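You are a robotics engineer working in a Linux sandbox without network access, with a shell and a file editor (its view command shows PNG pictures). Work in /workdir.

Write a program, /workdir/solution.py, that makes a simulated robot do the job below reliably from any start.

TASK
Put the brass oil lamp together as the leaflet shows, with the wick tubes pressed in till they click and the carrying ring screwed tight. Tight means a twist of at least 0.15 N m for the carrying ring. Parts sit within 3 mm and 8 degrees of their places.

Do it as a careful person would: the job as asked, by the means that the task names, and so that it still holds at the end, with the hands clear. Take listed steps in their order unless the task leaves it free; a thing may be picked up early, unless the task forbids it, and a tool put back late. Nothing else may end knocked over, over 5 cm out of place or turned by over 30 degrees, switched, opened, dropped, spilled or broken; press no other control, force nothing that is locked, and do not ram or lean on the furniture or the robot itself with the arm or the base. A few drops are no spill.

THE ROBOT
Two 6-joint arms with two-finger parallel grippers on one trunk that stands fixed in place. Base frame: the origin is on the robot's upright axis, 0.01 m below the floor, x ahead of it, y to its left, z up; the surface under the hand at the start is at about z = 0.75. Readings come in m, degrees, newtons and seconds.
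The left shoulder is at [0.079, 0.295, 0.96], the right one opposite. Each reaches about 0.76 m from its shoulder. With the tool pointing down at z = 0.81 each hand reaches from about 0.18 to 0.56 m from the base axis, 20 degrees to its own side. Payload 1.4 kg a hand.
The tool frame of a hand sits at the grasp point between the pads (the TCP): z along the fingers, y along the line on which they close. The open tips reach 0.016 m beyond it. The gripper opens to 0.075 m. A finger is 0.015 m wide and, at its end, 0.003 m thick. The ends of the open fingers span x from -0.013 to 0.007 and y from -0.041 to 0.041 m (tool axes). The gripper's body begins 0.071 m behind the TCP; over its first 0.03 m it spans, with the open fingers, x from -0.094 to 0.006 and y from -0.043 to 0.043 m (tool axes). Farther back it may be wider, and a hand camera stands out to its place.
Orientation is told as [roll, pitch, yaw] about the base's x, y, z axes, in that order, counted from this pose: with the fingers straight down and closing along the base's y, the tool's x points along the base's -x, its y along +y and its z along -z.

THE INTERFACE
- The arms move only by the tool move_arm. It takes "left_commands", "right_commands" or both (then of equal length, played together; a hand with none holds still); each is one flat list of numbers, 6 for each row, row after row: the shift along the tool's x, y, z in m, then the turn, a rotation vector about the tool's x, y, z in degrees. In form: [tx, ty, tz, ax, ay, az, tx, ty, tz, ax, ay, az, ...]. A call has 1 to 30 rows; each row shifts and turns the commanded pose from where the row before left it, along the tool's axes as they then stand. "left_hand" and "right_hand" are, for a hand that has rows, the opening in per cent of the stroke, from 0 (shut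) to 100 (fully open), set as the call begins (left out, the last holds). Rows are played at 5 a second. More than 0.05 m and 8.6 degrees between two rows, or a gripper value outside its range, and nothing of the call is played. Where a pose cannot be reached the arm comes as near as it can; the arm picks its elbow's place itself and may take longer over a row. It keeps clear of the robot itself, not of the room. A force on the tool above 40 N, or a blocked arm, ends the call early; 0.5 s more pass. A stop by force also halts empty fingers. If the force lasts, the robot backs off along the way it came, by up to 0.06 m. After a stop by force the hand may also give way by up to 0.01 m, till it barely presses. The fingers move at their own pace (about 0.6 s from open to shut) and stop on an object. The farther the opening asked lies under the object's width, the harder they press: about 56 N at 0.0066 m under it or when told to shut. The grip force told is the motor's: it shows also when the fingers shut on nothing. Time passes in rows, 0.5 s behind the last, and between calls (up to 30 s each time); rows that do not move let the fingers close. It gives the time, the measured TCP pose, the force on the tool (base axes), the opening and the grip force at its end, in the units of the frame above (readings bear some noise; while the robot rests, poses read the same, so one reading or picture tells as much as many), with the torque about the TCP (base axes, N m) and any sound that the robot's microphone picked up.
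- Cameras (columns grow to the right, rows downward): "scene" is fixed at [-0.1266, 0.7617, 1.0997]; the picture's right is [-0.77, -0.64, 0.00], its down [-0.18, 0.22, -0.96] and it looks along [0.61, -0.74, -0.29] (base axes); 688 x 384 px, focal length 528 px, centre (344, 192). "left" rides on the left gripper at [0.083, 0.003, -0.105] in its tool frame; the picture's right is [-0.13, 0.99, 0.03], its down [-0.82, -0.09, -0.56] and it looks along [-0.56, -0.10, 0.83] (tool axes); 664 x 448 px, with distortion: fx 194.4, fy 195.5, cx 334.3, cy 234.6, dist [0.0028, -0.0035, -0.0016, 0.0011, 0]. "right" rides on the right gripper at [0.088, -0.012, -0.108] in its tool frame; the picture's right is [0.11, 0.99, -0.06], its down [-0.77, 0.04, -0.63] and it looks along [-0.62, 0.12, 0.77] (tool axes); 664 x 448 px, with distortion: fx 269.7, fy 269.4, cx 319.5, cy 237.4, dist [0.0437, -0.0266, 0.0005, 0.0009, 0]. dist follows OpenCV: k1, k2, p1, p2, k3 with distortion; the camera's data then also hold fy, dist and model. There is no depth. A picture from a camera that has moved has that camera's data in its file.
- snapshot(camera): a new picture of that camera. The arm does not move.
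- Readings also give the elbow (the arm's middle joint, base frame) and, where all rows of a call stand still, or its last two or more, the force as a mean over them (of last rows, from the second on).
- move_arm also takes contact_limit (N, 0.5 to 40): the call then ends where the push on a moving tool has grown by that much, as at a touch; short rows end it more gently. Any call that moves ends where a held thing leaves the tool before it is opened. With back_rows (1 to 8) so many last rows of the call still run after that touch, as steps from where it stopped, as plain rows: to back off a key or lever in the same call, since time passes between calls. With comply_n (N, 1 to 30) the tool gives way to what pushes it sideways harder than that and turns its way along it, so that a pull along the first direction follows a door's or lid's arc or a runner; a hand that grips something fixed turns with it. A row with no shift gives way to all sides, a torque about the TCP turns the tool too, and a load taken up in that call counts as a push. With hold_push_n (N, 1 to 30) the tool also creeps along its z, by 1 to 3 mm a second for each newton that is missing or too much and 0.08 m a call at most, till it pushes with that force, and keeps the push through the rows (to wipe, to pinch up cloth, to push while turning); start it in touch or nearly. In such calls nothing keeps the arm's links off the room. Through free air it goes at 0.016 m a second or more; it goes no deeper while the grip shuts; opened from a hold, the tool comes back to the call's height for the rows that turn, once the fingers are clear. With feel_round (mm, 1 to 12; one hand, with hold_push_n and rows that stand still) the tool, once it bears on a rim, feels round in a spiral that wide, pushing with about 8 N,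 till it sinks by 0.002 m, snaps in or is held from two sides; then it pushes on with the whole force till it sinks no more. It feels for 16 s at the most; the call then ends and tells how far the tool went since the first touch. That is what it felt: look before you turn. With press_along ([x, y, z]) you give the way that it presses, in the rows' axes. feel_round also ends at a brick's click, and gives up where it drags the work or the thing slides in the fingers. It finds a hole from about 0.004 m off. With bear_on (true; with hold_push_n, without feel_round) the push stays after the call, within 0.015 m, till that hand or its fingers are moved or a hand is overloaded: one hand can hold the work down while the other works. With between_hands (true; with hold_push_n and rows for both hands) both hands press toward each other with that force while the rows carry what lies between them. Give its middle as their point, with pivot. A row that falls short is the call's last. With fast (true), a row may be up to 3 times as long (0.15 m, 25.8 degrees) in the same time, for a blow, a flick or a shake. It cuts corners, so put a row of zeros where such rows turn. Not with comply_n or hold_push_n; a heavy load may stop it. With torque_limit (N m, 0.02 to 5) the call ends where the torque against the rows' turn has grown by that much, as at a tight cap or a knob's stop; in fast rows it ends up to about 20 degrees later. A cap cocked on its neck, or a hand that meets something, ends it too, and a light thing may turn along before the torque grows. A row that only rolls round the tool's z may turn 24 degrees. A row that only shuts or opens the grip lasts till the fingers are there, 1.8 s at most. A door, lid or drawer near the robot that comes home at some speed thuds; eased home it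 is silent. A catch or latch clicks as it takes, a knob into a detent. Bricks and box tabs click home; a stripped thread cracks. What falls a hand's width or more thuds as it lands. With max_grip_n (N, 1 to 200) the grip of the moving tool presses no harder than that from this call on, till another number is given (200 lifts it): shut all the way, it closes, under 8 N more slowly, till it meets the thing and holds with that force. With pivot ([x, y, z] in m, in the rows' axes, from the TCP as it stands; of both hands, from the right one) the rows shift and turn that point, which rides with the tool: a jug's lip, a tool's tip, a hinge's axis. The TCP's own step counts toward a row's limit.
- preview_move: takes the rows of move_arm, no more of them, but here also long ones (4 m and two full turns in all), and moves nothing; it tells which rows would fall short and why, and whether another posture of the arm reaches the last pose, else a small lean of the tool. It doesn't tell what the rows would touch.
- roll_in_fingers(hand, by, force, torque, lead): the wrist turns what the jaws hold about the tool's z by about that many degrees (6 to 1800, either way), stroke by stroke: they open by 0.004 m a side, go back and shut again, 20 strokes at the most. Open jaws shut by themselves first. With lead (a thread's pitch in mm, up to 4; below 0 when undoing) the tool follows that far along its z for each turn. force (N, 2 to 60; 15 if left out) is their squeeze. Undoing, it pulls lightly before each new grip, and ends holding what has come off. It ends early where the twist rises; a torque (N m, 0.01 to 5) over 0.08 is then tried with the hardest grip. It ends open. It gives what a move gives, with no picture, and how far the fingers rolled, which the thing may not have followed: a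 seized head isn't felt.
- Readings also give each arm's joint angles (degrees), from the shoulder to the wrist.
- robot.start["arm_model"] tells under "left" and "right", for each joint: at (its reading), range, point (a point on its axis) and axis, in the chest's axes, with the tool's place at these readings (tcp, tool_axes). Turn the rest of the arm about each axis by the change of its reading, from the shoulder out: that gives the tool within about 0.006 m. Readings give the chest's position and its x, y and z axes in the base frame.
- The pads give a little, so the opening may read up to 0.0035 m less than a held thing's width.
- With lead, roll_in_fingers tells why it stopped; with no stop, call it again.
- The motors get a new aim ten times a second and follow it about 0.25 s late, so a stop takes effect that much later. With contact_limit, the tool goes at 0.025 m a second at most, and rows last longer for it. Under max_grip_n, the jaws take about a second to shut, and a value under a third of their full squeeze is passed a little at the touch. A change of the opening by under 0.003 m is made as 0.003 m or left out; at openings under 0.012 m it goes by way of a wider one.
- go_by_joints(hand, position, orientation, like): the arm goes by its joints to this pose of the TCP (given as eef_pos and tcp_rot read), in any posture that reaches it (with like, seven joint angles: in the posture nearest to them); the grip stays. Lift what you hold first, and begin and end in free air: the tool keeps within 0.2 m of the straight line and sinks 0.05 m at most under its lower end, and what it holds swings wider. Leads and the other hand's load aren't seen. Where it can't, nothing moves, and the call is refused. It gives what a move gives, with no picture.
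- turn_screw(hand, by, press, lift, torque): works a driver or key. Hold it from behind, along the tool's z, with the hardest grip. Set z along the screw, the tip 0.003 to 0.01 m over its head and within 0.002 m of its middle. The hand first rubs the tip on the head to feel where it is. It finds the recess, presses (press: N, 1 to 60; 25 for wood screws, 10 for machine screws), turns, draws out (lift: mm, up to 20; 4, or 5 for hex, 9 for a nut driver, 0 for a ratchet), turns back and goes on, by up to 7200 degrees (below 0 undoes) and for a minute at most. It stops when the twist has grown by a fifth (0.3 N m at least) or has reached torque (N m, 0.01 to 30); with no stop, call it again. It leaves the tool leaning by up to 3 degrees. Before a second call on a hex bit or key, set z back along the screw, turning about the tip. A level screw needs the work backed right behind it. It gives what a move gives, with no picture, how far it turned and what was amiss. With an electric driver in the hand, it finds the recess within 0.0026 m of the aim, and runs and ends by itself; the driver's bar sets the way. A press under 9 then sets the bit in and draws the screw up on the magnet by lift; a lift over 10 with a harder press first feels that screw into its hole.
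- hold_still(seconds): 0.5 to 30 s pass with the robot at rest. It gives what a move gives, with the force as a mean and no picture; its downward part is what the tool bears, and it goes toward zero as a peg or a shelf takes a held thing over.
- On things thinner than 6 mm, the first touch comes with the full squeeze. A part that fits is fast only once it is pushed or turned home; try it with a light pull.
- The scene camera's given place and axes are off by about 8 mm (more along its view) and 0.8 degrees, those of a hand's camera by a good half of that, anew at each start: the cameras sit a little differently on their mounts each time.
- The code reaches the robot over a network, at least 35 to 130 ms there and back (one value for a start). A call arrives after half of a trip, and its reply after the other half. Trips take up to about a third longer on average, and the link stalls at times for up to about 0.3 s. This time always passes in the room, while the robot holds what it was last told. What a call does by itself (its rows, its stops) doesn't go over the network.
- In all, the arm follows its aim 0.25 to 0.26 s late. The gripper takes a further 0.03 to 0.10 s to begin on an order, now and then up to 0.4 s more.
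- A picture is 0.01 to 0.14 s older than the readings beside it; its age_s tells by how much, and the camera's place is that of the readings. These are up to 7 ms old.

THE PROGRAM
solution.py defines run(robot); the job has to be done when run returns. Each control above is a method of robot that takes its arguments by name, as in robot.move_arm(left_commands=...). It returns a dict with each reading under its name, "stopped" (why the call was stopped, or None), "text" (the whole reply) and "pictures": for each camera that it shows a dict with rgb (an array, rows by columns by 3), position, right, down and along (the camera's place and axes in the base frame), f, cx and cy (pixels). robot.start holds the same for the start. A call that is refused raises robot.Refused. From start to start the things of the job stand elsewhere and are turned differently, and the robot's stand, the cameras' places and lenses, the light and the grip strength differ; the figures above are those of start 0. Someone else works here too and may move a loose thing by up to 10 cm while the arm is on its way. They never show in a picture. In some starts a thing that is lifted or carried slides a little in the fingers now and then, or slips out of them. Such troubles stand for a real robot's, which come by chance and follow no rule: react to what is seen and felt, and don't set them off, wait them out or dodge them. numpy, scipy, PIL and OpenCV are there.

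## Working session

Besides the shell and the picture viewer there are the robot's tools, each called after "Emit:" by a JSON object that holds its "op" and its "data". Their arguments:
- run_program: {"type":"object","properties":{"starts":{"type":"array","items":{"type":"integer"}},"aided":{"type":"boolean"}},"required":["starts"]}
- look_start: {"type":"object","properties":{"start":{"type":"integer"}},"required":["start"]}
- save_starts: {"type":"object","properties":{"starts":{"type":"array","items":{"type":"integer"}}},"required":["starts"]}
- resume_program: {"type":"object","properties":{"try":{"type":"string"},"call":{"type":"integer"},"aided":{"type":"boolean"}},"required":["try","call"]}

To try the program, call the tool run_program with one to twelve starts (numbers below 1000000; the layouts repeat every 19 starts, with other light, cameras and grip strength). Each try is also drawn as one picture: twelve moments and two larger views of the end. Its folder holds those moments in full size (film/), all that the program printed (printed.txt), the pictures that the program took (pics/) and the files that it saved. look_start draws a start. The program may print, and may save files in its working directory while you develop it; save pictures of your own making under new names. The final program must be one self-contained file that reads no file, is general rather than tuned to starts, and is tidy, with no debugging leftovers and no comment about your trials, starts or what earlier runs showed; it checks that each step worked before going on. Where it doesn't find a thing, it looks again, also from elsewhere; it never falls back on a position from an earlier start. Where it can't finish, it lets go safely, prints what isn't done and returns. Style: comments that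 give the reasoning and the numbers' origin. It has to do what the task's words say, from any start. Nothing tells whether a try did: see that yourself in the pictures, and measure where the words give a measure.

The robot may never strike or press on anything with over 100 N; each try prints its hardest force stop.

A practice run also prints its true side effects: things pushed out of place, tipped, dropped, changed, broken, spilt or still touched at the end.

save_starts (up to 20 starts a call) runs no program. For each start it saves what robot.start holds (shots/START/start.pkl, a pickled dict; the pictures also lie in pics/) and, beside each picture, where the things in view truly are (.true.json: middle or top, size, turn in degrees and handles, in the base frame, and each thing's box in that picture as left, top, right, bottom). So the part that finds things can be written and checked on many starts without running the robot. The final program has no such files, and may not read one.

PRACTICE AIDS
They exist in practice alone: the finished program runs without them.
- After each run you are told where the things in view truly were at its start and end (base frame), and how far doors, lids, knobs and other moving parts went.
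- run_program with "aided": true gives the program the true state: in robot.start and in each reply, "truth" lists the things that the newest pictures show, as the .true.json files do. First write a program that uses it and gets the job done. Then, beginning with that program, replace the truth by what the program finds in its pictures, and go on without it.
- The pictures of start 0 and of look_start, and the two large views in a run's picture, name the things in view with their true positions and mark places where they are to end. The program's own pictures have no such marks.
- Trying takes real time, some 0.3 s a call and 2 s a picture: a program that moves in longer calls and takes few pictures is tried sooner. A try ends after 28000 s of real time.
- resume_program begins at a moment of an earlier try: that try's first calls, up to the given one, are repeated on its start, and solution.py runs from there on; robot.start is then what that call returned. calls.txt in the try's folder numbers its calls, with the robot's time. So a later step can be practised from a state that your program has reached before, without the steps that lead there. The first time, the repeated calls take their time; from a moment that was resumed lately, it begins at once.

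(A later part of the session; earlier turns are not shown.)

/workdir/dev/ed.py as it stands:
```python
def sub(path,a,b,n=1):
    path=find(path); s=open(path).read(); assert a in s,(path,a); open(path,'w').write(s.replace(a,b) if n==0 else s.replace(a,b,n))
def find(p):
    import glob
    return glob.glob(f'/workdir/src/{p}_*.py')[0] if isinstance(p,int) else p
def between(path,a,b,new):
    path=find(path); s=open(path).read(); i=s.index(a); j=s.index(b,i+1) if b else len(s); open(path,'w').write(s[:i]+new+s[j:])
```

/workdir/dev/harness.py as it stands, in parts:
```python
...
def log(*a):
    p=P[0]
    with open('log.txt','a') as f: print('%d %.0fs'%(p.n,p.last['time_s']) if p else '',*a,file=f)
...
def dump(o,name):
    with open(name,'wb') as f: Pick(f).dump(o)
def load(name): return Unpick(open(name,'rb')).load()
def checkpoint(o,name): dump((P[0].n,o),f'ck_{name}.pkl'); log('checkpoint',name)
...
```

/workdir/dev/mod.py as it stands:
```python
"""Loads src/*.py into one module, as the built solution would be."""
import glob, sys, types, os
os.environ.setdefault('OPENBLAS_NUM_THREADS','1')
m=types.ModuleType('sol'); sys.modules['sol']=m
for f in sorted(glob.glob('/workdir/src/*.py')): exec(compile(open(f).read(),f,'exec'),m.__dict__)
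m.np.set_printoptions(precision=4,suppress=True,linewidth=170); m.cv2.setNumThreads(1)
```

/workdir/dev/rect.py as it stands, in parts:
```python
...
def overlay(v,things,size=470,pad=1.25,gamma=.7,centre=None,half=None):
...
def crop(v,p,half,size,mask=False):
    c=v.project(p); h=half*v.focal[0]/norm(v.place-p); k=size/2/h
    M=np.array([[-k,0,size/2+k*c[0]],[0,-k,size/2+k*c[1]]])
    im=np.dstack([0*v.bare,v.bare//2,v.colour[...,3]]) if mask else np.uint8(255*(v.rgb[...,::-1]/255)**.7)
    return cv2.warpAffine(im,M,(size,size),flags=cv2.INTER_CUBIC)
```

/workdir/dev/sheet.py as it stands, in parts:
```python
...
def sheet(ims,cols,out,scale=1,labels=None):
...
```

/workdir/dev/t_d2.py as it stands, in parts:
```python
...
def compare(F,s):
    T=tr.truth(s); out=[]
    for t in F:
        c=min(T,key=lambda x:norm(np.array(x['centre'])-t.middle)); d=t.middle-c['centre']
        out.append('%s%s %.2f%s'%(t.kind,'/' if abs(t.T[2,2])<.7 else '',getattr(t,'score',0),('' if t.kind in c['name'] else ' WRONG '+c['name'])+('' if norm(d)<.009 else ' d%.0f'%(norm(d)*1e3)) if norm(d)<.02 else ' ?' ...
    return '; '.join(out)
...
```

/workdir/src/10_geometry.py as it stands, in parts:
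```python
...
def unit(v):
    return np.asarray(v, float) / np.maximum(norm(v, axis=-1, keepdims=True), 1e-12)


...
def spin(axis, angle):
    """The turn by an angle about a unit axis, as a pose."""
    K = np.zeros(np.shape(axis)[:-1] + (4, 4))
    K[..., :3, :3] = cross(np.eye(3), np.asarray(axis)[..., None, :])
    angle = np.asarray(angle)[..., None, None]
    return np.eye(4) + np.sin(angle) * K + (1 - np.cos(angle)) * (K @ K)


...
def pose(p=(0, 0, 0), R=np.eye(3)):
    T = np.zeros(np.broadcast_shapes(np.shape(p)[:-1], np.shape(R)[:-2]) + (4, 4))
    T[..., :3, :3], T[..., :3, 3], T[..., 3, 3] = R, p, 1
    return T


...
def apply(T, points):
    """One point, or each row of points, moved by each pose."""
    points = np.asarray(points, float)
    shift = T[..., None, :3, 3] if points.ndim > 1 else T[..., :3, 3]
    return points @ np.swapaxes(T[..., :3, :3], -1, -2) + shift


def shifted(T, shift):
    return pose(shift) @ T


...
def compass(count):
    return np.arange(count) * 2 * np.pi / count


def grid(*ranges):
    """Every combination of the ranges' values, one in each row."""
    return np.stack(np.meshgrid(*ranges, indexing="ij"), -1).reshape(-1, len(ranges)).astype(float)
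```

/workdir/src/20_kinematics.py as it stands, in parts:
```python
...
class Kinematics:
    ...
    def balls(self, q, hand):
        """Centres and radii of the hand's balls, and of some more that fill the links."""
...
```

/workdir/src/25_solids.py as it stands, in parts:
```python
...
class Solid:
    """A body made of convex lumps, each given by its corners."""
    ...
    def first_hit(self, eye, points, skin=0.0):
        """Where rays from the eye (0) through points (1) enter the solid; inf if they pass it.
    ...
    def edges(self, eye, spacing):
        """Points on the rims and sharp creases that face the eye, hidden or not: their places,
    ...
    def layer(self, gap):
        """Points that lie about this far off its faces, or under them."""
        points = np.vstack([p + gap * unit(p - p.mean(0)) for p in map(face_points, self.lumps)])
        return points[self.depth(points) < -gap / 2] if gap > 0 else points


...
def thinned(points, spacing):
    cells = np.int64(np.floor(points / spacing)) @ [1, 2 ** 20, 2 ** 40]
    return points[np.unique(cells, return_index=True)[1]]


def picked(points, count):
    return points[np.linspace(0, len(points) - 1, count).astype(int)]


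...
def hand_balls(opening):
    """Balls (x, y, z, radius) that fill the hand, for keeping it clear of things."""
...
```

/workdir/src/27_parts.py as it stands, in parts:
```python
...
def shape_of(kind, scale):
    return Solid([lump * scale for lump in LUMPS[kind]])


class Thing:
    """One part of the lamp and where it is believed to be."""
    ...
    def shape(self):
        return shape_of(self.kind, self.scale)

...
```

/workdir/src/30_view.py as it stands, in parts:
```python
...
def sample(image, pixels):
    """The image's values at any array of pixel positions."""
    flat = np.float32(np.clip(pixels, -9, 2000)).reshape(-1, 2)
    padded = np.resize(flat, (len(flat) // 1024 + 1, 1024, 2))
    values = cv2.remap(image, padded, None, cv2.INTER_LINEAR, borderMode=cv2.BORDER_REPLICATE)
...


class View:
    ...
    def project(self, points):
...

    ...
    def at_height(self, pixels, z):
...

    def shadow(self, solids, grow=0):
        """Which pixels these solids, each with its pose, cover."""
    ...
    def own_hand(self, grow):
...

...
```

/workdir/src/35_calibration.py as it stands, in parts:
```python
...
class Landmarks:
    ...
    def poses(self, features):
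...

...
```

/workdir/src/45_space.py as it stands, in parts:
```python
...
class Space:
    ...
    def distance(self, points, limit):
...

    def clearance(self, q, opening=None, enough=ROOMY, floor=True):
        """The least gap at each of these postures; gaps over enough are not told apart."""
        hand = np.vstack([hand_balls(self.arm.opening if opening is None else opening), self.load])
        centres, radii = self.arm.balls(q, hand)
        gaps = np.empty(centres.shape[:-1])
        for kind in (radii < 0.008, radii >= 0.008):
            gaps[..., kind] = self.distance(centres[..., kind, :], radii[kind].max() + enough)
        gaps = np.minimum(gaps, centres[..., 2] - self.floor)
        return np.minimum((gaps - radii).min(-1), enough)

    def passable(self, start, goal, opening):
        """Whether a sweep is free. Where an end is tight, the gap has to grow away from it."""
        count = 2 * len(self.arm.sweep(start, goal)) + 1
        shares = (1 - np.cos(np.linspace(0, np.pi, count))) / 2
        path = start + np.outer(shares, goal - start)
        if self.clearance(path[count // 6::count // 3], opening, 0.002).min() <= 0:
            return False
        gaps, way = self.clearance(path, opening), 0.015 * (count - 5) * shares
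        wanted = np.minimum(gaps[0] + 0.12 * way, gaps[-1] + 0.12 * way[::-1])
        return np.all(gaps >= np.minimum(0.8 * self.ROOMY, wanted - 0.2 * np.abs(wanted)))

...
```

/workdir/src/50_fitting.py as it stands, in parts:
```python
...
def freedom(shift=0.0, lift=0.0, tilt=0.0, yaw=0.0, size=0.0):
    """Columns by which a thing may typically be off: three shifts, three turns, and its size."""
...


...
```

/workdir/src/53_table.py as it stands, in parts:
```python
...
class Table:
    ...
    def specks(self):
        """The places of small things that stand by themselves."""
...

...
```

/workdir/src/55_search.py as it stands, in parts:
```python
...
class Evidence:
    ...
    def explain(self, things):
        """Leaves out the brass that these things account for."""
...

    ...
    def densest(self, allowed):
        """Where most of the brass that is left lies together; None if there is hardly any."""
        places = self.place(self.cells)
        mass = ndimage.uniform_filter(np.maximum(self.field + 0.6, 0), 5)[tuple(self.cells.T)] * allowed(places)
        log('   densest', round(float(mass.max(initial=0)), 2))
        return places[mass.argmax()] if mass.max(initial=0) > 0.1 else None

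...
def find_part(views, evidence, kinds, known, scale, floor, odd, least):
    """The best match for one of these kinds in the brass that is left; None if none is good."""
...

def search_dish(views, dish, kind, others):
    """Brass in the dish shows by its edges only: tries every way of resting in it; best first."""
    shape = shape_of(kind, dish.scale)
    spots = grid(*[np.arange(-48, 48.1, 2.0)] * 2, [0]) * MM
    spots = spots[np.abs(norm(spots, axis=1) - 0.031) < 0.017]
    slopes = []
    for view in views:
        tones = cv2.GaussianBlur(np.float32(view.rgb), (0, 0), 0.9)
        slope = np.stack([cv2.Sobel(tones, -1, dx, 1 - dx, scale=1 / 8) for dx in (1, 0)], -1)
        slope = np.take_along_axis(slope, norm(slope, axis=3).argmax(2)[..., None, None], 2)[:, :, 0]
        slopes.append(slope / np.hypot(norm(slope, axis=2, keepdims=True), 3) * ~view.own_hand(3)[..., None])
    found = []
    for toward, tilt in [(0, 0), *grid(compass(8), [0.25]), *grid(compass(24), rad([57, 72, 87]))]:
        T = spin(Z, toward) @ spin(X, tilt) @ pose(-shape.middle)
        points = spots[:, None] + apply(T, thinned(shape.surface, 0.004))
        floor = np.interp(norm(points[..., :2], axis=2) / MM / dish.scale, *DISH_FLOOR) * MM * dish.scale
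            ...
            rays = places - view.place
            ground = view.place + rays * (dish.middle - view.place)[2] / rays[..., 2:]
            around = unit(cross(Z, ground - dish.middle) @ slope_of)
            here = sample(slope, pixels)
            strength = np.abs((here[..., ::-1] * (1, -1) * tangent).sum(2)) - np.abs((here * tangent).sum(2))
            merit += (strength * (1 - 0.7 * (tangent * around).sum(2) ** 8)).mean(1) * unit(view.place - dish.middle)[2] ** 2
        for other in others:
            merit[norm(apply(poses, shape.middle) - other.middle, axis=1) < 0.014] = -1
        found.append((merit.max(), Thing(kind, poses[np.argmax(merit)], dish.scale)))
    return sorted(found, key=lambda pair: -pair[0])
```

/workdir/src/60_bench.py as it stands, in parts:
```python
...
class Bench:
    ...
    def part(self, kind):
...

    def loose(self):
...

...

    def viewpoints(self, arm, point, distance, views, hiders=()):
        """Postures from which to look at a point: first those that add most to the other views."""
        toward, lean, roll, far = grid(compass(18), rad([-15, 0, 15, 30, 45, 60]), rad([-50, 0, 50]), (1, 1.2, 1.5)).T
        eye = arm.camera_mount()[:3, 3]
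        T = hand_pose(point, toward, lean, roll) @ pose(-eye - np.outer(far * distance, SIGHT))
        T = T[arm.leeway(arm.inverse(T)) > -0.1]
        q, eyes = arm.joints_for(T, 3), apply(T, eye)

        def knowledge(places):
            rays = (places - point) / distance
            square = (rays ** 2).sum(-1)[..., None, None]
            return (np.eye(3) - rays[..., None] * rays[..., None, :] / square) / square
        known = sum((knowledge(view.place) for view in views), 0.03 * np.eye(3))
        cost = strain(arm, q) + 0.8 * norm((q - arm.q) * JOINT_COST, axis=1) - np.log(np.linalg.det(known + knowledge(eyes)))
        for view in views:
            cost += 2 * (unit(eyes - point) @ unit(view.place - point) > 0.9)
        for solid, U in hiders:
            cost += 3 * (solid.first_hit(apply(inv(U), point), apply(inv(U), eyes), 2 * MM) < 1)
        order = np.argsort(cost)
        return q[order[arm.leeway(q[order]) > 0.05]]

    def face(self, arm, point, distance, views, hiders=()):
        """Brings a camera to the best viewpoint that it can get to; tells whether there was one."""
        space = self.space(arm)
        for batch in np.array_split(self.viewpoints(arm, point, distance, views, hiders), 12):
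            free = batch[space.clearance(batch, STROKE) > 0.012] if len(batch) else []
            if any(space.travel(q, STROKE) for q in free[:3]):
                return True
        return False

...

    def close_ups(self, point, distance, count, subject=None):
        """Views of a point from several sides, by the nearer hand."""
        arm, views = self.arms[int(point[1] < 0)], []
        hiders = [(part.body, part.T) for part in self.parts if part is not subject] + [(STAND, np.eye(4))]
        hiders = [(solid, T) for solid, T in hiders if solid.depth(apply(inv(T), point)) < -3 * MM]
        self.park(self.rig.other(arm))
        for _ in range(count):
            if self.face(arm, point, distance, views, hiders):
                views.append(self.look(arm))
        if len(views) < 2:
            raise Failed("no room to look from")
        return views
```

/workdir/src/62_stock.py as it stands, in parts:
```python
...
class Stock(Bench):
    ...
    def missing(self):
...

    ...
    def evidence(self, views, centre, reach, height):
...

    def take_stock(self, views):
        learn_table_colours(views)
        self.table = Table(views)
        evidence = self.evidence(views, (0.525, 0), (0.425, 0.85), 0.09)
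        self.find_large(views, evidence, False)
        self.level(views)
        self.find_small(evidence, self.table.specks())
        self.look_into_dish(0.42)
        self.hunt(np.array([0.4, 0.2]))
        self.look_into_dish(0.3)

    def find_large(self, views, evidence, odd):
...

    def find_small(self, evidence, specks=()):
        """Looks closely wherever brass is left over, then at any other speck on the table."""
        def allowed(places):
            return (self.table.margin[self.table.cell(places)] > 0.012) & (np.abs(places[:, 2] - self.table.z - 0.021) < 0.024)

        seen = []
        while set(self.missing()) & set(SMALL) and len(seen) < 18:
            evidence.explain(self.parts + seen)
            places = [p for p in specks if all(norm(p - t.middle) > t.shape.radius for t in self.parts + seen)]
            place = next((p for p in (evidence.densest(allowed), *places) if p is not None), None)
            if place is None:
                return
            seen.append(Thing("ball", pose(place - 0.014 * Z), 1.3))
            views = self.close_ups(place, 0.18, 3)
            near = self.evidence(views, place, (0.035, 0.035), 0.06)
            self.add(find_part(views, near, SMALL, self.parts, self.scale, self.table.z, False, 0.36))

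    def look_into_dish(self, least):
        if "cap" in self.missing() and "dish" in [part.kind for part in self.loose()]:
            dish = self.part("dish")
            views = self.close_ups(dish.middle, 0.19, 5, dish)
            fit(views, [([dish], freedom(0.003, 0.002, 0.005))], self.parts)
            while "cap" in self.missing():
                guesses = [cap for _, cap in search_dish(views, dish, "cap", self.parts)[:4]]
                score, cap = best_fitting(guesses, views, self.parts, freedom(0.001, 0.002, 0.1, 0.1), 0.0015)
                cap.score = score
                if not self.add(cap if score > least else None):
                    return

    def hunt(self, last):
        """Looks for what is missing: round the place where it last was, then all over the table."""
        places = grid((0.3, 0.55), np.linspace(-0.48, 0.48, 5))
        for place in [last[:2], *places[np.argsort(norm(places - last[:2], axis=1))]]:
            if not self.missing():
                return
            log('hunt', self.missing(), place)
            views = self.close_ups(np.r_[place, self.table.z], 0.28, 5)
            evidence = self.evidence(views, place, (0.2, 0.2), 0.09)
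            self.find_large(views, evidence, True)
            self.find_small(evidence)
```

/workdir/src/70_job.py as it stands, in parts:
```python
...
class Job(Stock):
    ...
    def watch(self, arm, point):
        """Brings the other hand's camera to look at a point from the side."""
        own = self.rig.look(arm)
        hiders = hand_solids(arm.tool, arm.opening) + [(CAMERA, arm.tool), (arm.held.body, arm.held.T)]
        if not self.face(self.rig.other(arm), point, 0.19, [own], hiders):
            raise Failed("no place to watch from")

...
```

View /workdir/tmp/s.png

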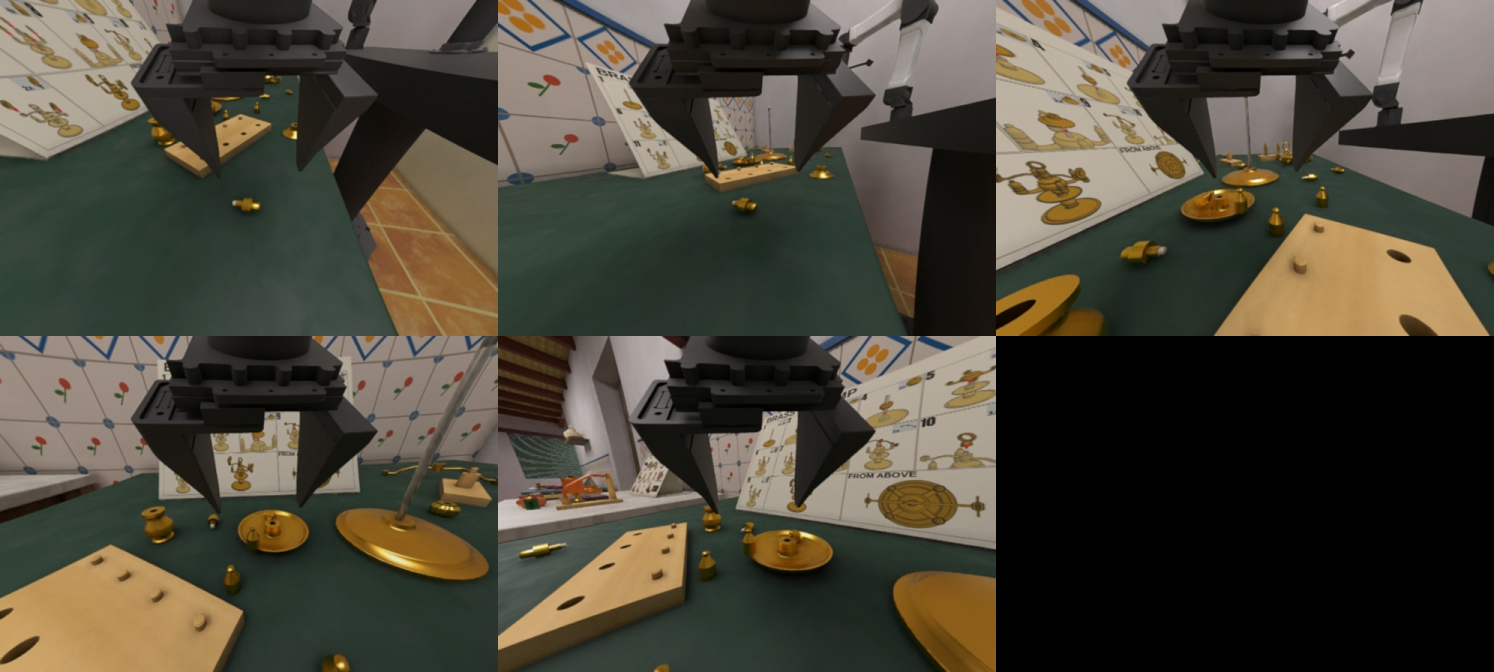

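```bash
cd /workdir/dev && python - <<'EOF'
from ed import *
between(45,'    def clearance','    def passable','''    def clearance(self, q, opening=None, enough=ROOMY):
        """The least gap at each of these postures; gaps over enough are not told apart. In travel,
        height counts for a third, which keeps the hand over any part that is not yet known."""
        hand = np.vstack([hand_balls(self.arm.opening if opening is None else opening), self.load])
        centres, radii = self.arm.balls(q, hand)
        gaps = np.empty(centres.shape[:-1])
        for kind in (radii < 0.008, radii >= 0.008):
            gaps[..., kind] = self.distance(centres[..., kind, :], radii[kind].max() + enough)
        height = (centres[..., 2] - radii - self.floor) / (3 if enough == self.ROOMY else 1)
        return np.minimum(np.minimum(gaps - radii, height).min(-1), enough)

''')
sub(60,'rad([-50, 0, 50])','rad([-100, -50, 0, 50, 100])')
sub(60,'def viewpoints(self, arm, point, distance, views, hiders=()):','def viewpoints(self, arm, point, distance, views, hiders, slant):')
sub(60,'first those that add most to the other views."""','''first those that add most to the other views
        and are no farther from straight above it than slant (degrees)."""''')
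sub(60,'''        for view in views:
            cost += 2 *''','''        cost += (np.maximum(0, deg(np.arccos(unit(eyes - point)[:, 2])) - slant) / 15) ** 2
        for view in views:
            cost += 2 *''')
sub(60,'def face(self, arm, point, distance, views, hiders=()):','def face(self, arm, point, distance, views, hiders, slant):')
sub(60,'distance, views, hiders), 12)','distance, views, hiders, slant), 12)')
sub(60,'STROKE) > 0.012]','STROKE) > 0.018]')
sub(60,'count, subject=None):','count, subject=None, slant=48):')
sub(60,'if self.face(arm, point, distance, views, hiders):','if self.face(arm, point, distance, views, hiders, slant):')
sub(70,'[own], hiders):','[own], hiders, 100):')
sub(55,'> 0.1 else None','> 0.2 else None')
sub(55,'''        found.append((merit.max(), Thing(kind, poses[np.argmax(merit)], dish.scale)))''','''        found.append((merit.max() / sum(unit(v.place - dish.middle)[2] ** 2 for v in views), Thing(kind, poses[np.argmax(merit)], dish.scale)))''')
between(62,'    def find_small','    def look_into_dish','''    def find_small(self, evidence, barren, specks=()):
        """Looks closely wherever brass is left over, then at any other speck on the table.
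        Places that turn out empty are added to barren."""
        def allowed(places):   # on the table or a holder, and not the leaflet's print
            height, cell = places[..., 2] - self.table.z, self.table.cell(places)
            return (-0.003 < height) & (height < np.minimum(0.02 + self.table.heights[cell], self.table.margin[cell]))

        while set(self.missing()) & set(SMALL) and len(barren) < 30:
            evidence.explain(self.parts + barren)
            places = [p for p in specks if all(norm(p - t.middle) > t.shape.radius for t in self.parts + barren)]
            place = next((p for p in (evidence.densest(allowed), *places) if p is not None), None)
            if place is None:
                return
            views = self.close_ups(place, 0.18, 3)
            near = self.evidence(views, place, (0.035, 0.035), 0.06)
            thing = find_part(views, near, SMALL, self.parts, self.scale, self.table.z, False, 0.33)
            if not (thing and allowed(thing.middle) and self.add(thing)):
                barren.append(Thing("ball", pose(place - 0.014 * Z), 1.3))

''')
sub(62,'''        self.find_small(evidence, self.table.specks())
        self.look_into_dish(0.42)
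        self.hunt(np.array([0.4, 0.2]))
        self.look_into_dish(0.3)
''','''        barren = []
        self.find_small(evidence, barren, self.table.specks())
        self.look_into_dish(0.42)
        #self.hunt(barren[0].middle if barren else np.array([0.4, 0.2]))
        #self.look_into_dish(0.3)
''')
sub(62,'''        places = grid((0.3''','''        barren, places = [], grid((0.3''')
sub(62,'self.find_small(evidence)','self.find_small(evidence, barren)')
between(62,'    def look_into_dish','    def hunt','''    def look_into_dish(self, least):
        if "dish" in [part.kind for part in self.loose()]:
            dish = self.part("dish")
            views = self.close_ups(dish.middle, 0.2, 6, dish, 30)
            dump((self, views), 'dish.pkl')

''')
sub('harness.py','def load(name)','sol.dump=dump\ndef load(name)')
EOF
rm -rf ../runs/00[1-9]_* ../runs/01[0-2]_*; du -sh ../runs
```

```text
5.4G	../runs
```

Emit:
{"op": "run_program", "data": {"starts": [3,10,18,16]}}

```text
start 3: the program ran to its end; ended at 280 s after 157 calls; force stops 0; side effects: none; picture: runs/025_start3/film.png
truly, at the start (base frame, m): lamp foot middle [0.538, -0.064, 0.846], turned -79.0 degrees; brass baluster middle [0.585, 0.253, 0.767], turned 116.0 degrees; drip dish middle [0.567, 0.097, 0.754], turned -102.0 degrees; ribbed ball middle [0.577, -0.185, 0.755], turned -34.0 degrees; four-spout oil font middle [0.402, -0.254, 0.763], turned -171.0 degrees; font lid middle [0.339, 0.205, 0.755], turned 155.0 degrees; snuffer cap middle [0.532, 0.127, 0.772], turned 1.0 degrees; snuffer cap middle [0.586, 0.095, 0.763], turned -36.0 degrees; snuffer cap middle [0.423, 0.09, 0.758], turned -10.0 degrees; snuffer cap middle [0.492, 0.151, 0.758],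 turned 145.0 degrees; shade arm middle [0.733, -0.365, 0.765], turned 50.0 degrees; brass shield middle [0.44, -0.395, 0.787], turned 9.0 degrees; brass shield middle [0.497, -0.379, 0.787], turned -164.0 degrees; wick tube middle [0.603, 0.185, 0.753], turned -176.0 degrees; wick tube middle [0.406, -0.028, 0.753], turned 1.0 degrees; wick tube middle [0.321, -0.089, 0.753], turned -58.0 degrees
truly, at the end (base frame, m): lamp foot middle [0.538, -0.064, 0.846], turned -79.0 degrees; brass baluster middle [0.585, 0.253, 0.767], turned 116.0 degrees; drip dish middle [0.567, 0.097, 0.754], turned -102.0 degrees; ribbed ball middle [0.577, -0.185, 0.755], turned -34.0 degrees; four-spout oil font middle [0.402, -0.254, 0.763], turned -171.0 degrees; font lid middle [0.339, 0.205, 0.755], turned 155.0 degrees; snuffer cap middle [0.532, 0.127, 0.772], turned 1.0 degrees; snuffer cap middle [0.586, 0.095, 0.763], turned -36.0 degrees; snuffer cap middle [0.423, 0.09, 0.758], turned -10.0 degrees; snuffer cap middle [0.492, 0.151, 0.758], turned 145.0 degrees; shade arm middle [0.733, -0.365, 0.765], turned 50.0 degrees; brass shield middle [0.44, -0.395, 0.787], turned 9.0 degrees; brass shield middle [0.497, -0.379, 0.787], turned -164.0 degrees; wick tube middle [0.603, 0.185, 0.753], turned -176.0 degrees; wick tube middle [0.406, -0.028, 0.753], turned 1.0 degrees; carrying ring middle [0.402, -0.411, 0.792], turned 4.0 degrees

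start 10: the program ran to its end; ended at 288 s after 167 calls; force stops 0; side effects: none; picture: runs/025_start10/film.png
truly, at the start (base frame, m): lamp foot middle [0.433, -0.212, 0.831], turned -57.0 degrees; brass baluster middle [0.588, -0.216, 0.753], turned 69.0 degrees; drip dish middle [0.58, -0.033, 0.74], turned -108.0 degrees; ribbed ball middle [0.43, 0.239, 0.741], turned 132.0 degrees; four-spout oil font middle [0.322, -0.351, 0.749], turned 174.0 degrees; font lid middle [0.447, -0.406, 0.741], turned -133.0 degrees; snuffer cap middle [0.583, -0.014, 0.749], turned 43.0 degrees; snuffer cap middle [0.341, 0.026, 0.744], turned 46.0 degrees; snuffer cap middle [0.314, -0.136, 0.744], turned 123.0 degrees; snuffer cap middle [0.615, -0.274, 0.744], turned -162.0 degrees; shade arm middle [0.572, -0.458, 0.751], turned -82.0 degrees; brass shield middle [0.314, -0.471, 0.772], turned 154.0 degrees; brass shield middle [0.366, -0.496, 0.772], turned 154.0 degrees; wick tube middle [0.559, 0.201, 0.739], turned 164.0 degrees; wick tube middle [0.529, 0.1, 0.739], turned 63.0 degrees; wick tube middle [0.647, -0.076, 0.739], turned 60.0 degrees
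truly, at the end (base frame, m): lamp foot middle [0.433, -0.212, 0.831], turned -57.0 degrees; brass baluster middle [0.588, -0.216, 0.753], turned 69.0 degrees; drip dish middle [0.58, -0.033, 0.74], turned -108.0 degrees; ribbed ball middle [0.43, 0.239, 0.741], turned 132.0 degrees; four-spout oil font middle [0.322, -0.351, 0.749], turned 174.0 degrees; font lid middle [0.447, -0.406, 0.741], turned -133.0 degrees; snuffer cap middle [0.583, -0.014, 0.749], turned 43.0 degrees; snuffer cap middle [0.341, 0.026, 0.744], turned 46.0 degrees; snuffer cap middle [0.314, -0.136, 0.744], turned 123.0 degrees; snuffer cap middle [0.615, -0.274, 0.744], turned -162.0 degrees; shade arm middle [0.572, -0.458, 0.751], turned -82.0 degrees; brass shield middle [0.314, -0.471, 0.772], turned 154.0 degrees; brass shield middle [0.366, -0.496, 0.772], turned 154.0 degrees; wick tube middle [0.559, 0.201, 0.739], turned 164.0 degrees; wick tube middle [0.529, 0.1, 0.739], turned 63.0 degrees; wick tube middle [0.647, -0.076, 0.739], turned 60.0 degrees

start 18: the program ran to its end; ended at 321 s after 182 calls; force stops 0; side effects: none; picture: runs/025_start18/film.png
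truly, at the start (base frame, m): lamp foot middle [0.462, 0.01, 0.85], turned -97.0 degrees; brass baluster middle [0.513, 0.124, 0.771], turned 0.0 degrees; drip dish middle [0.504, 0.226, 0.759], turned -69.0 degrees; ribbed ball middle [0.325, 0.041, 0.76], turned 178.0 degrees; four-spout oil font middle [0.375, -0.174, 0.768], turned 6.0 degrees; font lid middle [0.478, 0.315, 0.76], turned 48.0 degrees; snuffer cap middle [0.52, 0.213, 0.767], turned -86.0 degrees; snuffer cap middle [0.642, 0.128, 0.763], turned -67.0 degrees; snuffer cap middle [0.604, 0.256, 0.763], turned 41.0 degrees; snuffer cap middle [0.267, 0.156, 0.763], turned 58.0 degrees; shade arm middle [0.532, -0.157, 0.77], turned -94.0 degrees; brass shield middle [0.405, -0.368, 0.791], turned -46.0 degrees; brass shield middle [0.451, -0.333, 0.791], turned -144.0 degrees; wick tube middle [0.426, 0.263, 0.757], turned 81.0 degrees; wick tube middle [0.44, 0.115, 0.757], turned -48.0 degrees; wick tube middle [0.599, 0.201, 0.757], turned -101.0 degrees
truly, at the end (base frame, m): lamp foot middle [0.462, 0.01, 0.85], turned -97.0 degrees; brass baluster middle [0.513, 0.124, 0.771], turned 0.0 degrees; drip dish middle [0.504, 0.226, 0.759], turned -69.0 degrees; ribbed ball middle [0.325, 0.041, 0.76], turned 178.0 degrees; four-spout oil font middle [0.375, -0.174, 0.768], turned 6.0 degrees; font lid middle [0.478, 0.315, 0.76], turned 48.0 degrees; snuffer cap middle [0.52, 0.213, 0.767], turned -86.0 degrees; snuffer cap middle [0.642, 0.128, 0.763], turned -67.0 degrees; snuffer cap middle [0.604, 0.256, 0.763], turned 41.0 degrees; snuffer cap middle [0.267, 0.156, 0.763], turned 58.0 degrees; shade arm middle [0.532, -0.157, 0.77], turned -94.0 degrees; brass shield middle [0.405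, -0.368, 0.791], turned -46.0 degrees; brass shield middle [0.451, -0.333, 0.791], turned -144.0 degrees; wick tube middle [0.426, 0.263, 0.757], turned 81.0 degrees; wick tube middle [0.44, 0.115, 0.757], turned -48.0 degrees; wick tube middle [0.599, 0.201, 0.757], turned -101.0 degrees

start 16: the program ran to its end; ended at 307 s after 179 calls; force stops 0; side effects: none; picture: runs/025_start16/film.png
truly, at the start (base frame, m): lamp foot middle [0.496, -0.051, 0.849], turned -10.0 degrees; brass baluster middle [0.32, -0.087, 0.77], turned 50.0 degrees; drip dish middle [0.512, 0.196, 0.758], turned 43.0 degrees; ribbed ball middle [0.324, -0.248, 0.759], turned 114.0 degrees; four-spout oil font middle [0.453, -0.238, 0.766], turned -93.0 degrees; font lid middle [0.65, -0.15, 0.759], turned 89.0 degrees; snuffer cap middle [0.548, 0.095, 0.762], turned -105.0 degrees; snuffer cap middle [0.428, 0.304, 0.762], turned -4.0 degrees; snuffer cap middle [0.569, 0.159, 0.755], turned -122.0 degrees; snuffer cap middle [0.371, -0.025, 0.762], turned -52.0 degrees; shade arm middle [0.644, -0.358, 0.769], turned 89.0 degrees; brass shield middle [0.388, -0.38, 0.79], turned -60.0 degrees; brass shield middle [0.436, -0.347, 0.79], turned 27.0 degrees; wick tube middle [0.475, 0.118, 0.756], turned 11.0 degrees; wick tube middle [0.285, 0.131, 0.756], turned 0.0 degrees; wick tube middle [0.516, 0.081, 0.756], turned 65.0 degrees
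truly, at the end (base frame, m): lamp foot middle [0.496, -0.051, 0.849], turned -10.0 degrees; brass baluster middle [0.32, -0.087, 0.77], turned 50.0 degrees; drip dish middle [0.512, 0.196, 0.758], turned 43.0 degrees; ribbed ball middle [0.324, -0.248, 0.759], turned 114.0 degrees; four-spout oil font middle [0.453, -0.238, 0.766], turned -93.0 degrees; font lid middle [0.65, -0.15, 0.759], turned 89.0 degrees; snuffer cap middle [0.548, 0.095, 0.762], turned -105.0 degrees; snuffer cap middle [0.428, 0.304, 0.762], turned -4.0 degrees; snuffer cap middle [0.569, 0.159, 0.755], turned -122.0 degrees; snuffer cap middle [0.371, -0.025, 0.762], turned -52.0 degrees; shade arm middle [0.644, -0.358, 0.769], turned 89.0 degrees; brass shield middle [0.388, -0.38, 0.79], turned -60.0 degrees; brass shield middle [0.436, -0.347, 0.79], turned 27.0 degrees; wick tube middle [0.475, 0.118, 0.756], turned 11.0 degrees; wick tube middle [0.285, 0.131, 0.756], turned 0.0 degrees; wick tube middle [0.516, 0.081, 0.756], turned 65.0 degrees
```

```bash
cd /workdir && ./lg 400 | grep -v guesses | grep -v densest | grep -v "^70 " | cut -c1-200
```

```text
== /workdir/runs/025_start10
79 136s found tube [0.557 0.202 0.736] 0.61 z -0.7
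88 150s found ball [0.427 0.239 0.739] 0.52 z -0.2
99 171s found cap [ 0.611 -0.273  0.742] 0.53 z -0.3
108 188s found cap [ 0.311 -0.136  0.741] 0.59 z -0.8
119 208s found cap [0.338 0.027 0.741] 0.59 z -1.1
128 223s found tube [0.621 0.055 0.736] 0.47 z -0.4
137 236s found tube [0.526 0.099 0.736] 0.59 z -0.5
148 259s found tube [ 0.645 -0.075  0.736] 0.62 z -0.9
167 288s checkpoint stock
167 288s missing ['cap'] doubted []
== /workdir/runs/025_start16
79 133s found ball [ 0.322 -0.248  0.759] 0.45 z 0.2
90 153s found tube [0.472 0.118 0.754] 0.59 z -2.1
99 168s found cap [0.545 0.095 0.758] 0.56 z -3.4
110 188s found cap [ 0.368 -0.025  0.76 ] 0.56 z -1.5
121 206s found cap [0.424 0.304 0.758] 0.66 z -3.5
130 221s found cap [0.565 0.16  0.752] 0.46 z -3.0
141 242s found tube [ 0.249 -0.064  0.756] 0.47 z 0.6
152 265s found tube [0.281 0.13  0.755] 0.62 z -1.1
161 282s found tube [0.512 0.081 0.754] 0.64 z -1.8
179 307s checkpoint stock
179 307s missing [] doubted []
== /workdir/runs/025_start18
79 140s found ball [0.325 0.039 0.761] 0.51 z 1.3
88 156s found tube [0.438 0.113 0.757] 0.49 z 0.8
97 176s found cap [0.641 0.126 0.761] 0.61 z -1.8
106 192s found cap [0.266 0.154 0.764] 0.58 z 1.5
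115 209s found tube [0.243 0.287 0.759] 0.59 z 2.7
124 224s found cap [0.603 0.253 0.761] 0.64 z -1.5
133 238s found tube [0.426 0.261 0.758] 0.59 z 1.1
142 252s found tube [0.598 0.199 0.756] 0.6 z -0.7
182 321s checkpoint stock
182 321s missing ['cap'] doubted []
== /workdir/runs/025_start3
79 137s found ball [ 0.575 -0.183  0.752] 0.42 z -1.1
88 154s found tube [ 0.404 -0.027  0.75 ] 0.5 z -0.3
99 175s found cap [0.421 0.091 0.756] 0.56 z -0.7
108 188s found cap [0.489 0.153 0.756] 0.59 z -0.9
119 210s found tube [ 0.318 -0.088  0.751] 0.53 z 0.0
130 233s found tube [0.6   0.188 0.75 ] 0.53 z -0.5
139 249s found tube [0.414 0.394 0.751] 0.52 z 0.2
157 280s checkpoint stock
157 280s missing ['cap', 'cap'] doubted []
```

```bash
cd /workdir/dev && cat > t_dish.py <<'EOF'
from rect import *; from t_d2 import compare
ims=[]
for s in map(int,sys.argv[1:]):
    j,V=load(f'/workdir/runs/025_start{s}/dish.pkl'); t0=time.time(); p=j.part('dish')
    fit(V,[([p],freedom(.003,.003,.005))]); K=[p]
    print([round(deg(np.arccos(unit(v.place-p.middle)[2]))) for v in V],[round(norm(v.place-p.middle),2) for v in V])
    for k in range(3 if s in(3,) else 2 if s!=16 else 1):
        F=search_dish(V,p,'cap',K); m,t=F[0]; K.append(t)
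        print(s,round(time.time()-t0),np.round([f[0] for f in F[:3]],2),compare([t],s),deg(np.arccos(t.T[2,2])).round())
    if s!=16: ims+=[overlay(v,K[:-1],240,1.2) for v in V]
sheet(ims,6,'../tmp/s.png')
EOF
python t_dish.py 3 10 18 16
```

```text
[16, 33, 33, 47, 17, 33] [np.float64(0.2), np.float64(0.2), np.float64(0.24), np.float64(0.2), np.float64(0.2), np.float64(0.24)]
3 5 [0.28 0.22 0.22] cap/ 0.00 57.0
3 9 [0.2  0.19 0.18] cap 0.00 d18 15.0
3 13 [0.18 0.18 0.18] cap/ 0.00 ? 57.0
[28, 28, 33, 51, 28, 33] [np.float64(0.2), np.float64(0.2), np.float64(0.24), np.float64(0.2), np.float64(0.2), np.float64(0.24)]
10 4 [0.23 0.23 0.23] cap/ 0.00 57.0
10 8 [0.21 0.2  0.19] cap/ 0.00 ? 87.0
[24, 16, 33, 33, 36, 46] [np.float64(0.2), np.float64(0.2), np.float64(0.2), np.float64(0.2), np.float64(0.2), np.float64(0.2)]
18 4 [0.25 0.22 0.21] cap/ 0.00 87.0
18 8 [0.21 0.19 0.19] cap/ 0.00 ? 87.0
[33, 33, 16, 36, 37, 21] [np.float64(0.2), np.float64(0.2), np.float64(0.2), np.float64(0.2), np.float64(0.2), np.float64(0.2)]
16 5 [0.15 0.15 0.14] cap/ 0.00 ? 87.0
```

View /workdir/tmp/s.png

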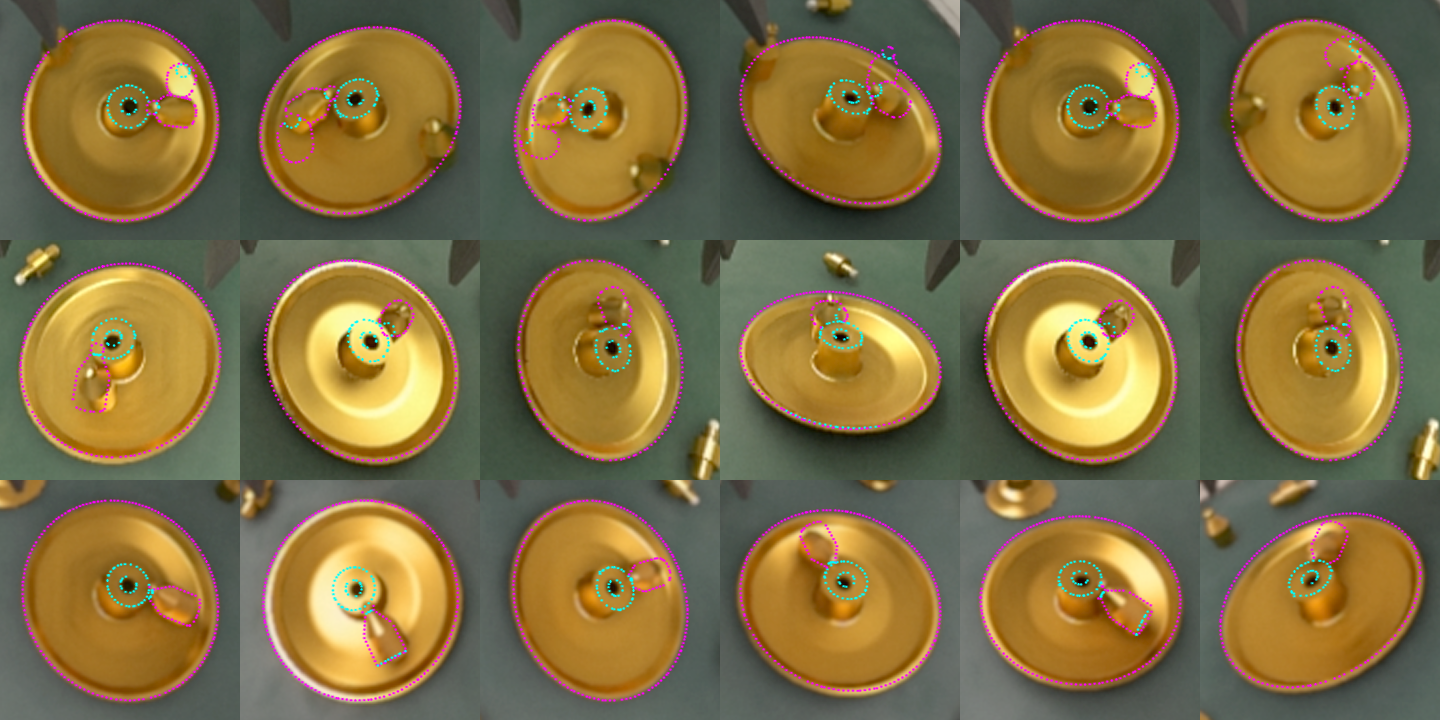

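```bash
cd /workdir/dev && cat > t_dish2.py <<'EOF'
from rect import *; from t_d2 import compare
def blotches(view, dish):
    pixels = grid(*[np.arange(n) for n in view.size[::-1]])[:, ::-1]
    inside = view.shadow([(dish.shape, dish.T)]).ravel()
    pixels = pixels[inside]; z = np.full((len(pixels),1), dish.at(0,0,14)[2])
    for _ in range(8):
        spots = apply(inv(dish.T), view.at_height(pixels, z))
        z += 0.5*(np.interp(norm(spots[:, :2], axis=1)/MM/dish.scale, (21,39,46),(3,7,13.7))*MM*dish.scale - spots[:,2])[:,None]
    boss = view.shadow([(Solid([dish.shape.lumps[1]]), dish.T)], 1) | view.own_hand(3)
    tone = np.log(cv2.GaussianBlur(np.float32(view.rgb[...,1]),(0,0),.7)+4)
    reach = np.minimum(0.024 / norm(spots[:, :2], axis=1), 1.1)
    turn = spin(Z, np.linspace(-1, 1, 25)[:, None] * reach)
    around = sample(np.where(boss,0,tone), view.project(apply(dish.T, (turn[..., :3,:3] @ spots[..., None])[..., 0].reshape(-1,3))).reshape(25,-1,2))
    dark = np.max([np.minimum(around[k], around[k+12]) for k in range(1,12)],0) - around[12]
    out = np.float32(view.colour[...,3]/255).ravel(); out[inside]=np.clip((dark-.02)/.15,0,1)
    return np.where(boss,.3,out.reshape(boss.shape))
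ims=[]
for s in map(int,sys.argv[1:]):
    j,V=load(f'/workdir/runs/025_start{s}/dish.pkl'); t0=time.time(); p=j.part('dish')
    fit(V,[([p],freedom(.003,.003,.005))]); K=[p]
    for v in V:
        v.colour[...,3]=255*blotches(v,p); ims.append(crop(v,p.middle,.06,200,True))
sheet(ims,6,'../tmp/s.png')
EOF
python t_dish2.py 3 10 18 16
```

```text
(no output)
```

View /workdir/tmp/s.png

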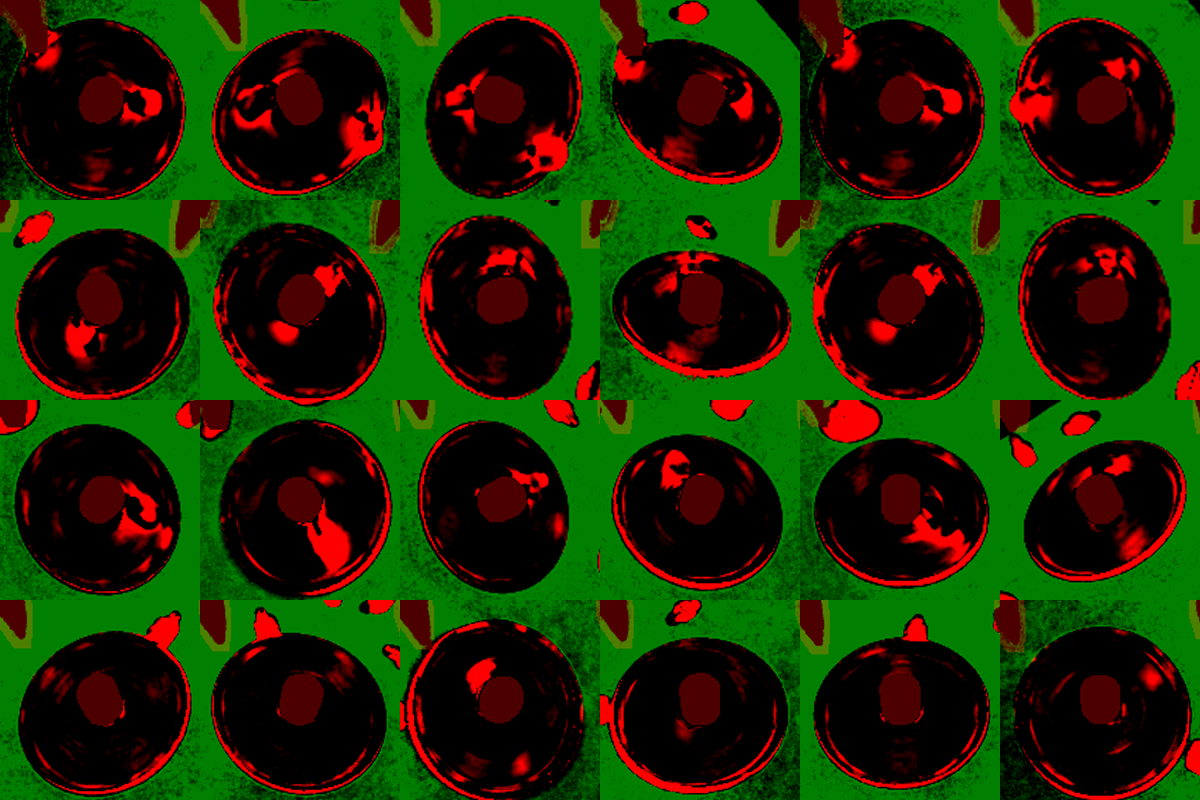

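```bash
cd /workdir/dev && python - <<'EOF'
from ed import *
between(55,'def search_dish',None,'''def dish_floor(dish, points):
    """The height of the dish's inside under points in its frame."""
    return np.interp(norm(points[..., :2], axis=-1) / MM / dish.scale, *DISH_FLOOR) * MM * dish.scale


def blotches(view, dish):
    """What a view shows that a round, empty dish would not, in four layers: darkness against the
    dish to both sides, the two parts of the slope of edges, and where these can be told at all."""
    inside = view.shadow([(dish.shape, dish.T)], 1)
    free = ~(view.shadow([(Solid(dish.shape.lumps[1:]), dish.T)], 1) | view.own_hand(3))
    spots = apply(inv(dish.T), view.at_height(np.argwhere(inside)[:, ::-1], dish.at(0, 0, 14)[2]))
    rays = spots - apply(inv(dish.T), view.place)
    for _ in range(8):
        floor = dish_floor(dish, unit(spots * (1, 1, 0)) * np.clip(norm(spots[:, :2], axis=1), 0.015, 0.045)[:, None])
        spots += 0.5 * rays * ((floor - spots[:, 2]) / rays[:, 2])[:, None]
    tones = cv2.GaussianBlur(np.float32(view.rgb), (0, 0), 0.8)
    turns = spin(Z, np.outer(np.linspace(-1, 1, 25), np.minimum(0.024 / norm(spots[:, :2], axis=1), 1.1)))
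    around = sample(free * np.log(tones[..., 1] + 4), view.project((dish.T @ turns @ pose(spots))[..., :3, 3]))
    dark = view.colour[..., 3] / 255
    dark[inside] = np.clip((np.minimum(around[1:12], around[13:24]).max(0) - around[12] - 0.02) / 0.15, 0, 1)
    dark = cv2.morphologyEx(dark * free, cv2.MORPH_CLOSE, np.ones((5, 5)))   # over a cap's gleam
    slope = np.stack([cv2.Sobel(tones, -1, dx, 1 - dx, scale=1 / 8) for dx in (1, 0)], -1)
    slope = np.take_along_axis(slope, norm(slope, axis=3).argmax(2)[..., None, None], 2)[:, :, 0]
    layers = np.dstack([dark, slope / np.hypot(norm(slope, axis=2, keepdims=True), 3), free])
    return np.float32(layers * free[..., None])


def search_dish(views, dish, kind, others):
    """Tries every way for a part to rest in the dish; returns the best merit with its thing."""
    shape, maps, found = shape_of(kind, dish.scale), [blotches(view, dish) for view in views], []
    spots = grid(*[np.arange(-48, 48.1, 1.5)] * 2, [0]) * MM
    spots = spots[np.abs(norm(spots, axis=1) - 0.031) < 0.017]
    for toward, tilt in [(0, 0), *grid(compass(8), [0.25]), *grid(compass(24), rad([57, 72, 87]))]:
        T = spin(Z, toward) @ spin(X, tilt) @ pose(-shape.middle)
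        points = spots[:, None] + apply(T, thinned(shape.surface, 0.004))
        poses = dish.T @ shifted(T, spots + np.outer((dish_floor(dish, points) - points[..., 2]).max(1), Z))
        for other in others:
            poses = poses[norm(apply(poses, shape.middle) - other.middle, axis=1) > 0.014]
        core = apply(poses, picked(shape.layer(-1.5 * MM), 30))
        cover = sum(sample(layers, view.project(core)).mean(1) for view, layers in zip(views, maps))
        cover = cover[:, 0] / (cover[:, 3] + 0.5)
        poses, cover = poses[np.argsort(cover)[-150:]], np.sort(cover)[-150:]
        edge = 0
        for view, layers in zip(views, maps):
            eye = apply(inv(dish.T @ T), view.place)
            points, along, outward, rim = shape.edges(eye, 0.002)
            rim &= np.isinf(shape.first_hit(eye, points + 0.1 * MM * outward))
            pixels = view.project(apply(poses, points[rim]))
            tangent = unit(view.project(apply(poses, points[rim] + MM * along[rim])) - pixels)
            slope = sample(layers, pixels)[..., 1:3]
            edge += (np.abs((slope[..., ::-1] * (1, -1) * tangent).sum(2)) - np.abs((slope * tangent).sum(2))).mean(1)
        merit = 0.3 * cover + edge / len(views)
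        found.append((merit.max(), Thing(kind, poses[np.argmax(merit)], dish.scale), cover[np.argmax(merit)]))
    return sorted(found, key=lambda pair: -pair[0])
''')
sub('t_dish.py',"np.round([f[0] for f in F[:3]],2)","[('%.2f %.2f %d'%(f[0],f[2],deg(np.arccos(f[1].T[2,2])))) for f in F[:4]]")
sub('t_dish.py',"    print([round","    #print([round")
sub('t_dish.py',"240,1.2","200,1.2")
EOF
python t_dish.py 3 10 18 16
```

```text
Traceback (most recent call last):
  File "/workdir/dev/t_dish.py", line 8, in <module>
    F=search_dish(V,p,'cap',K); m,t=F[0]; K.append(t)
                                ^^^
ValueError: too many values to unpack (expected 2)
```

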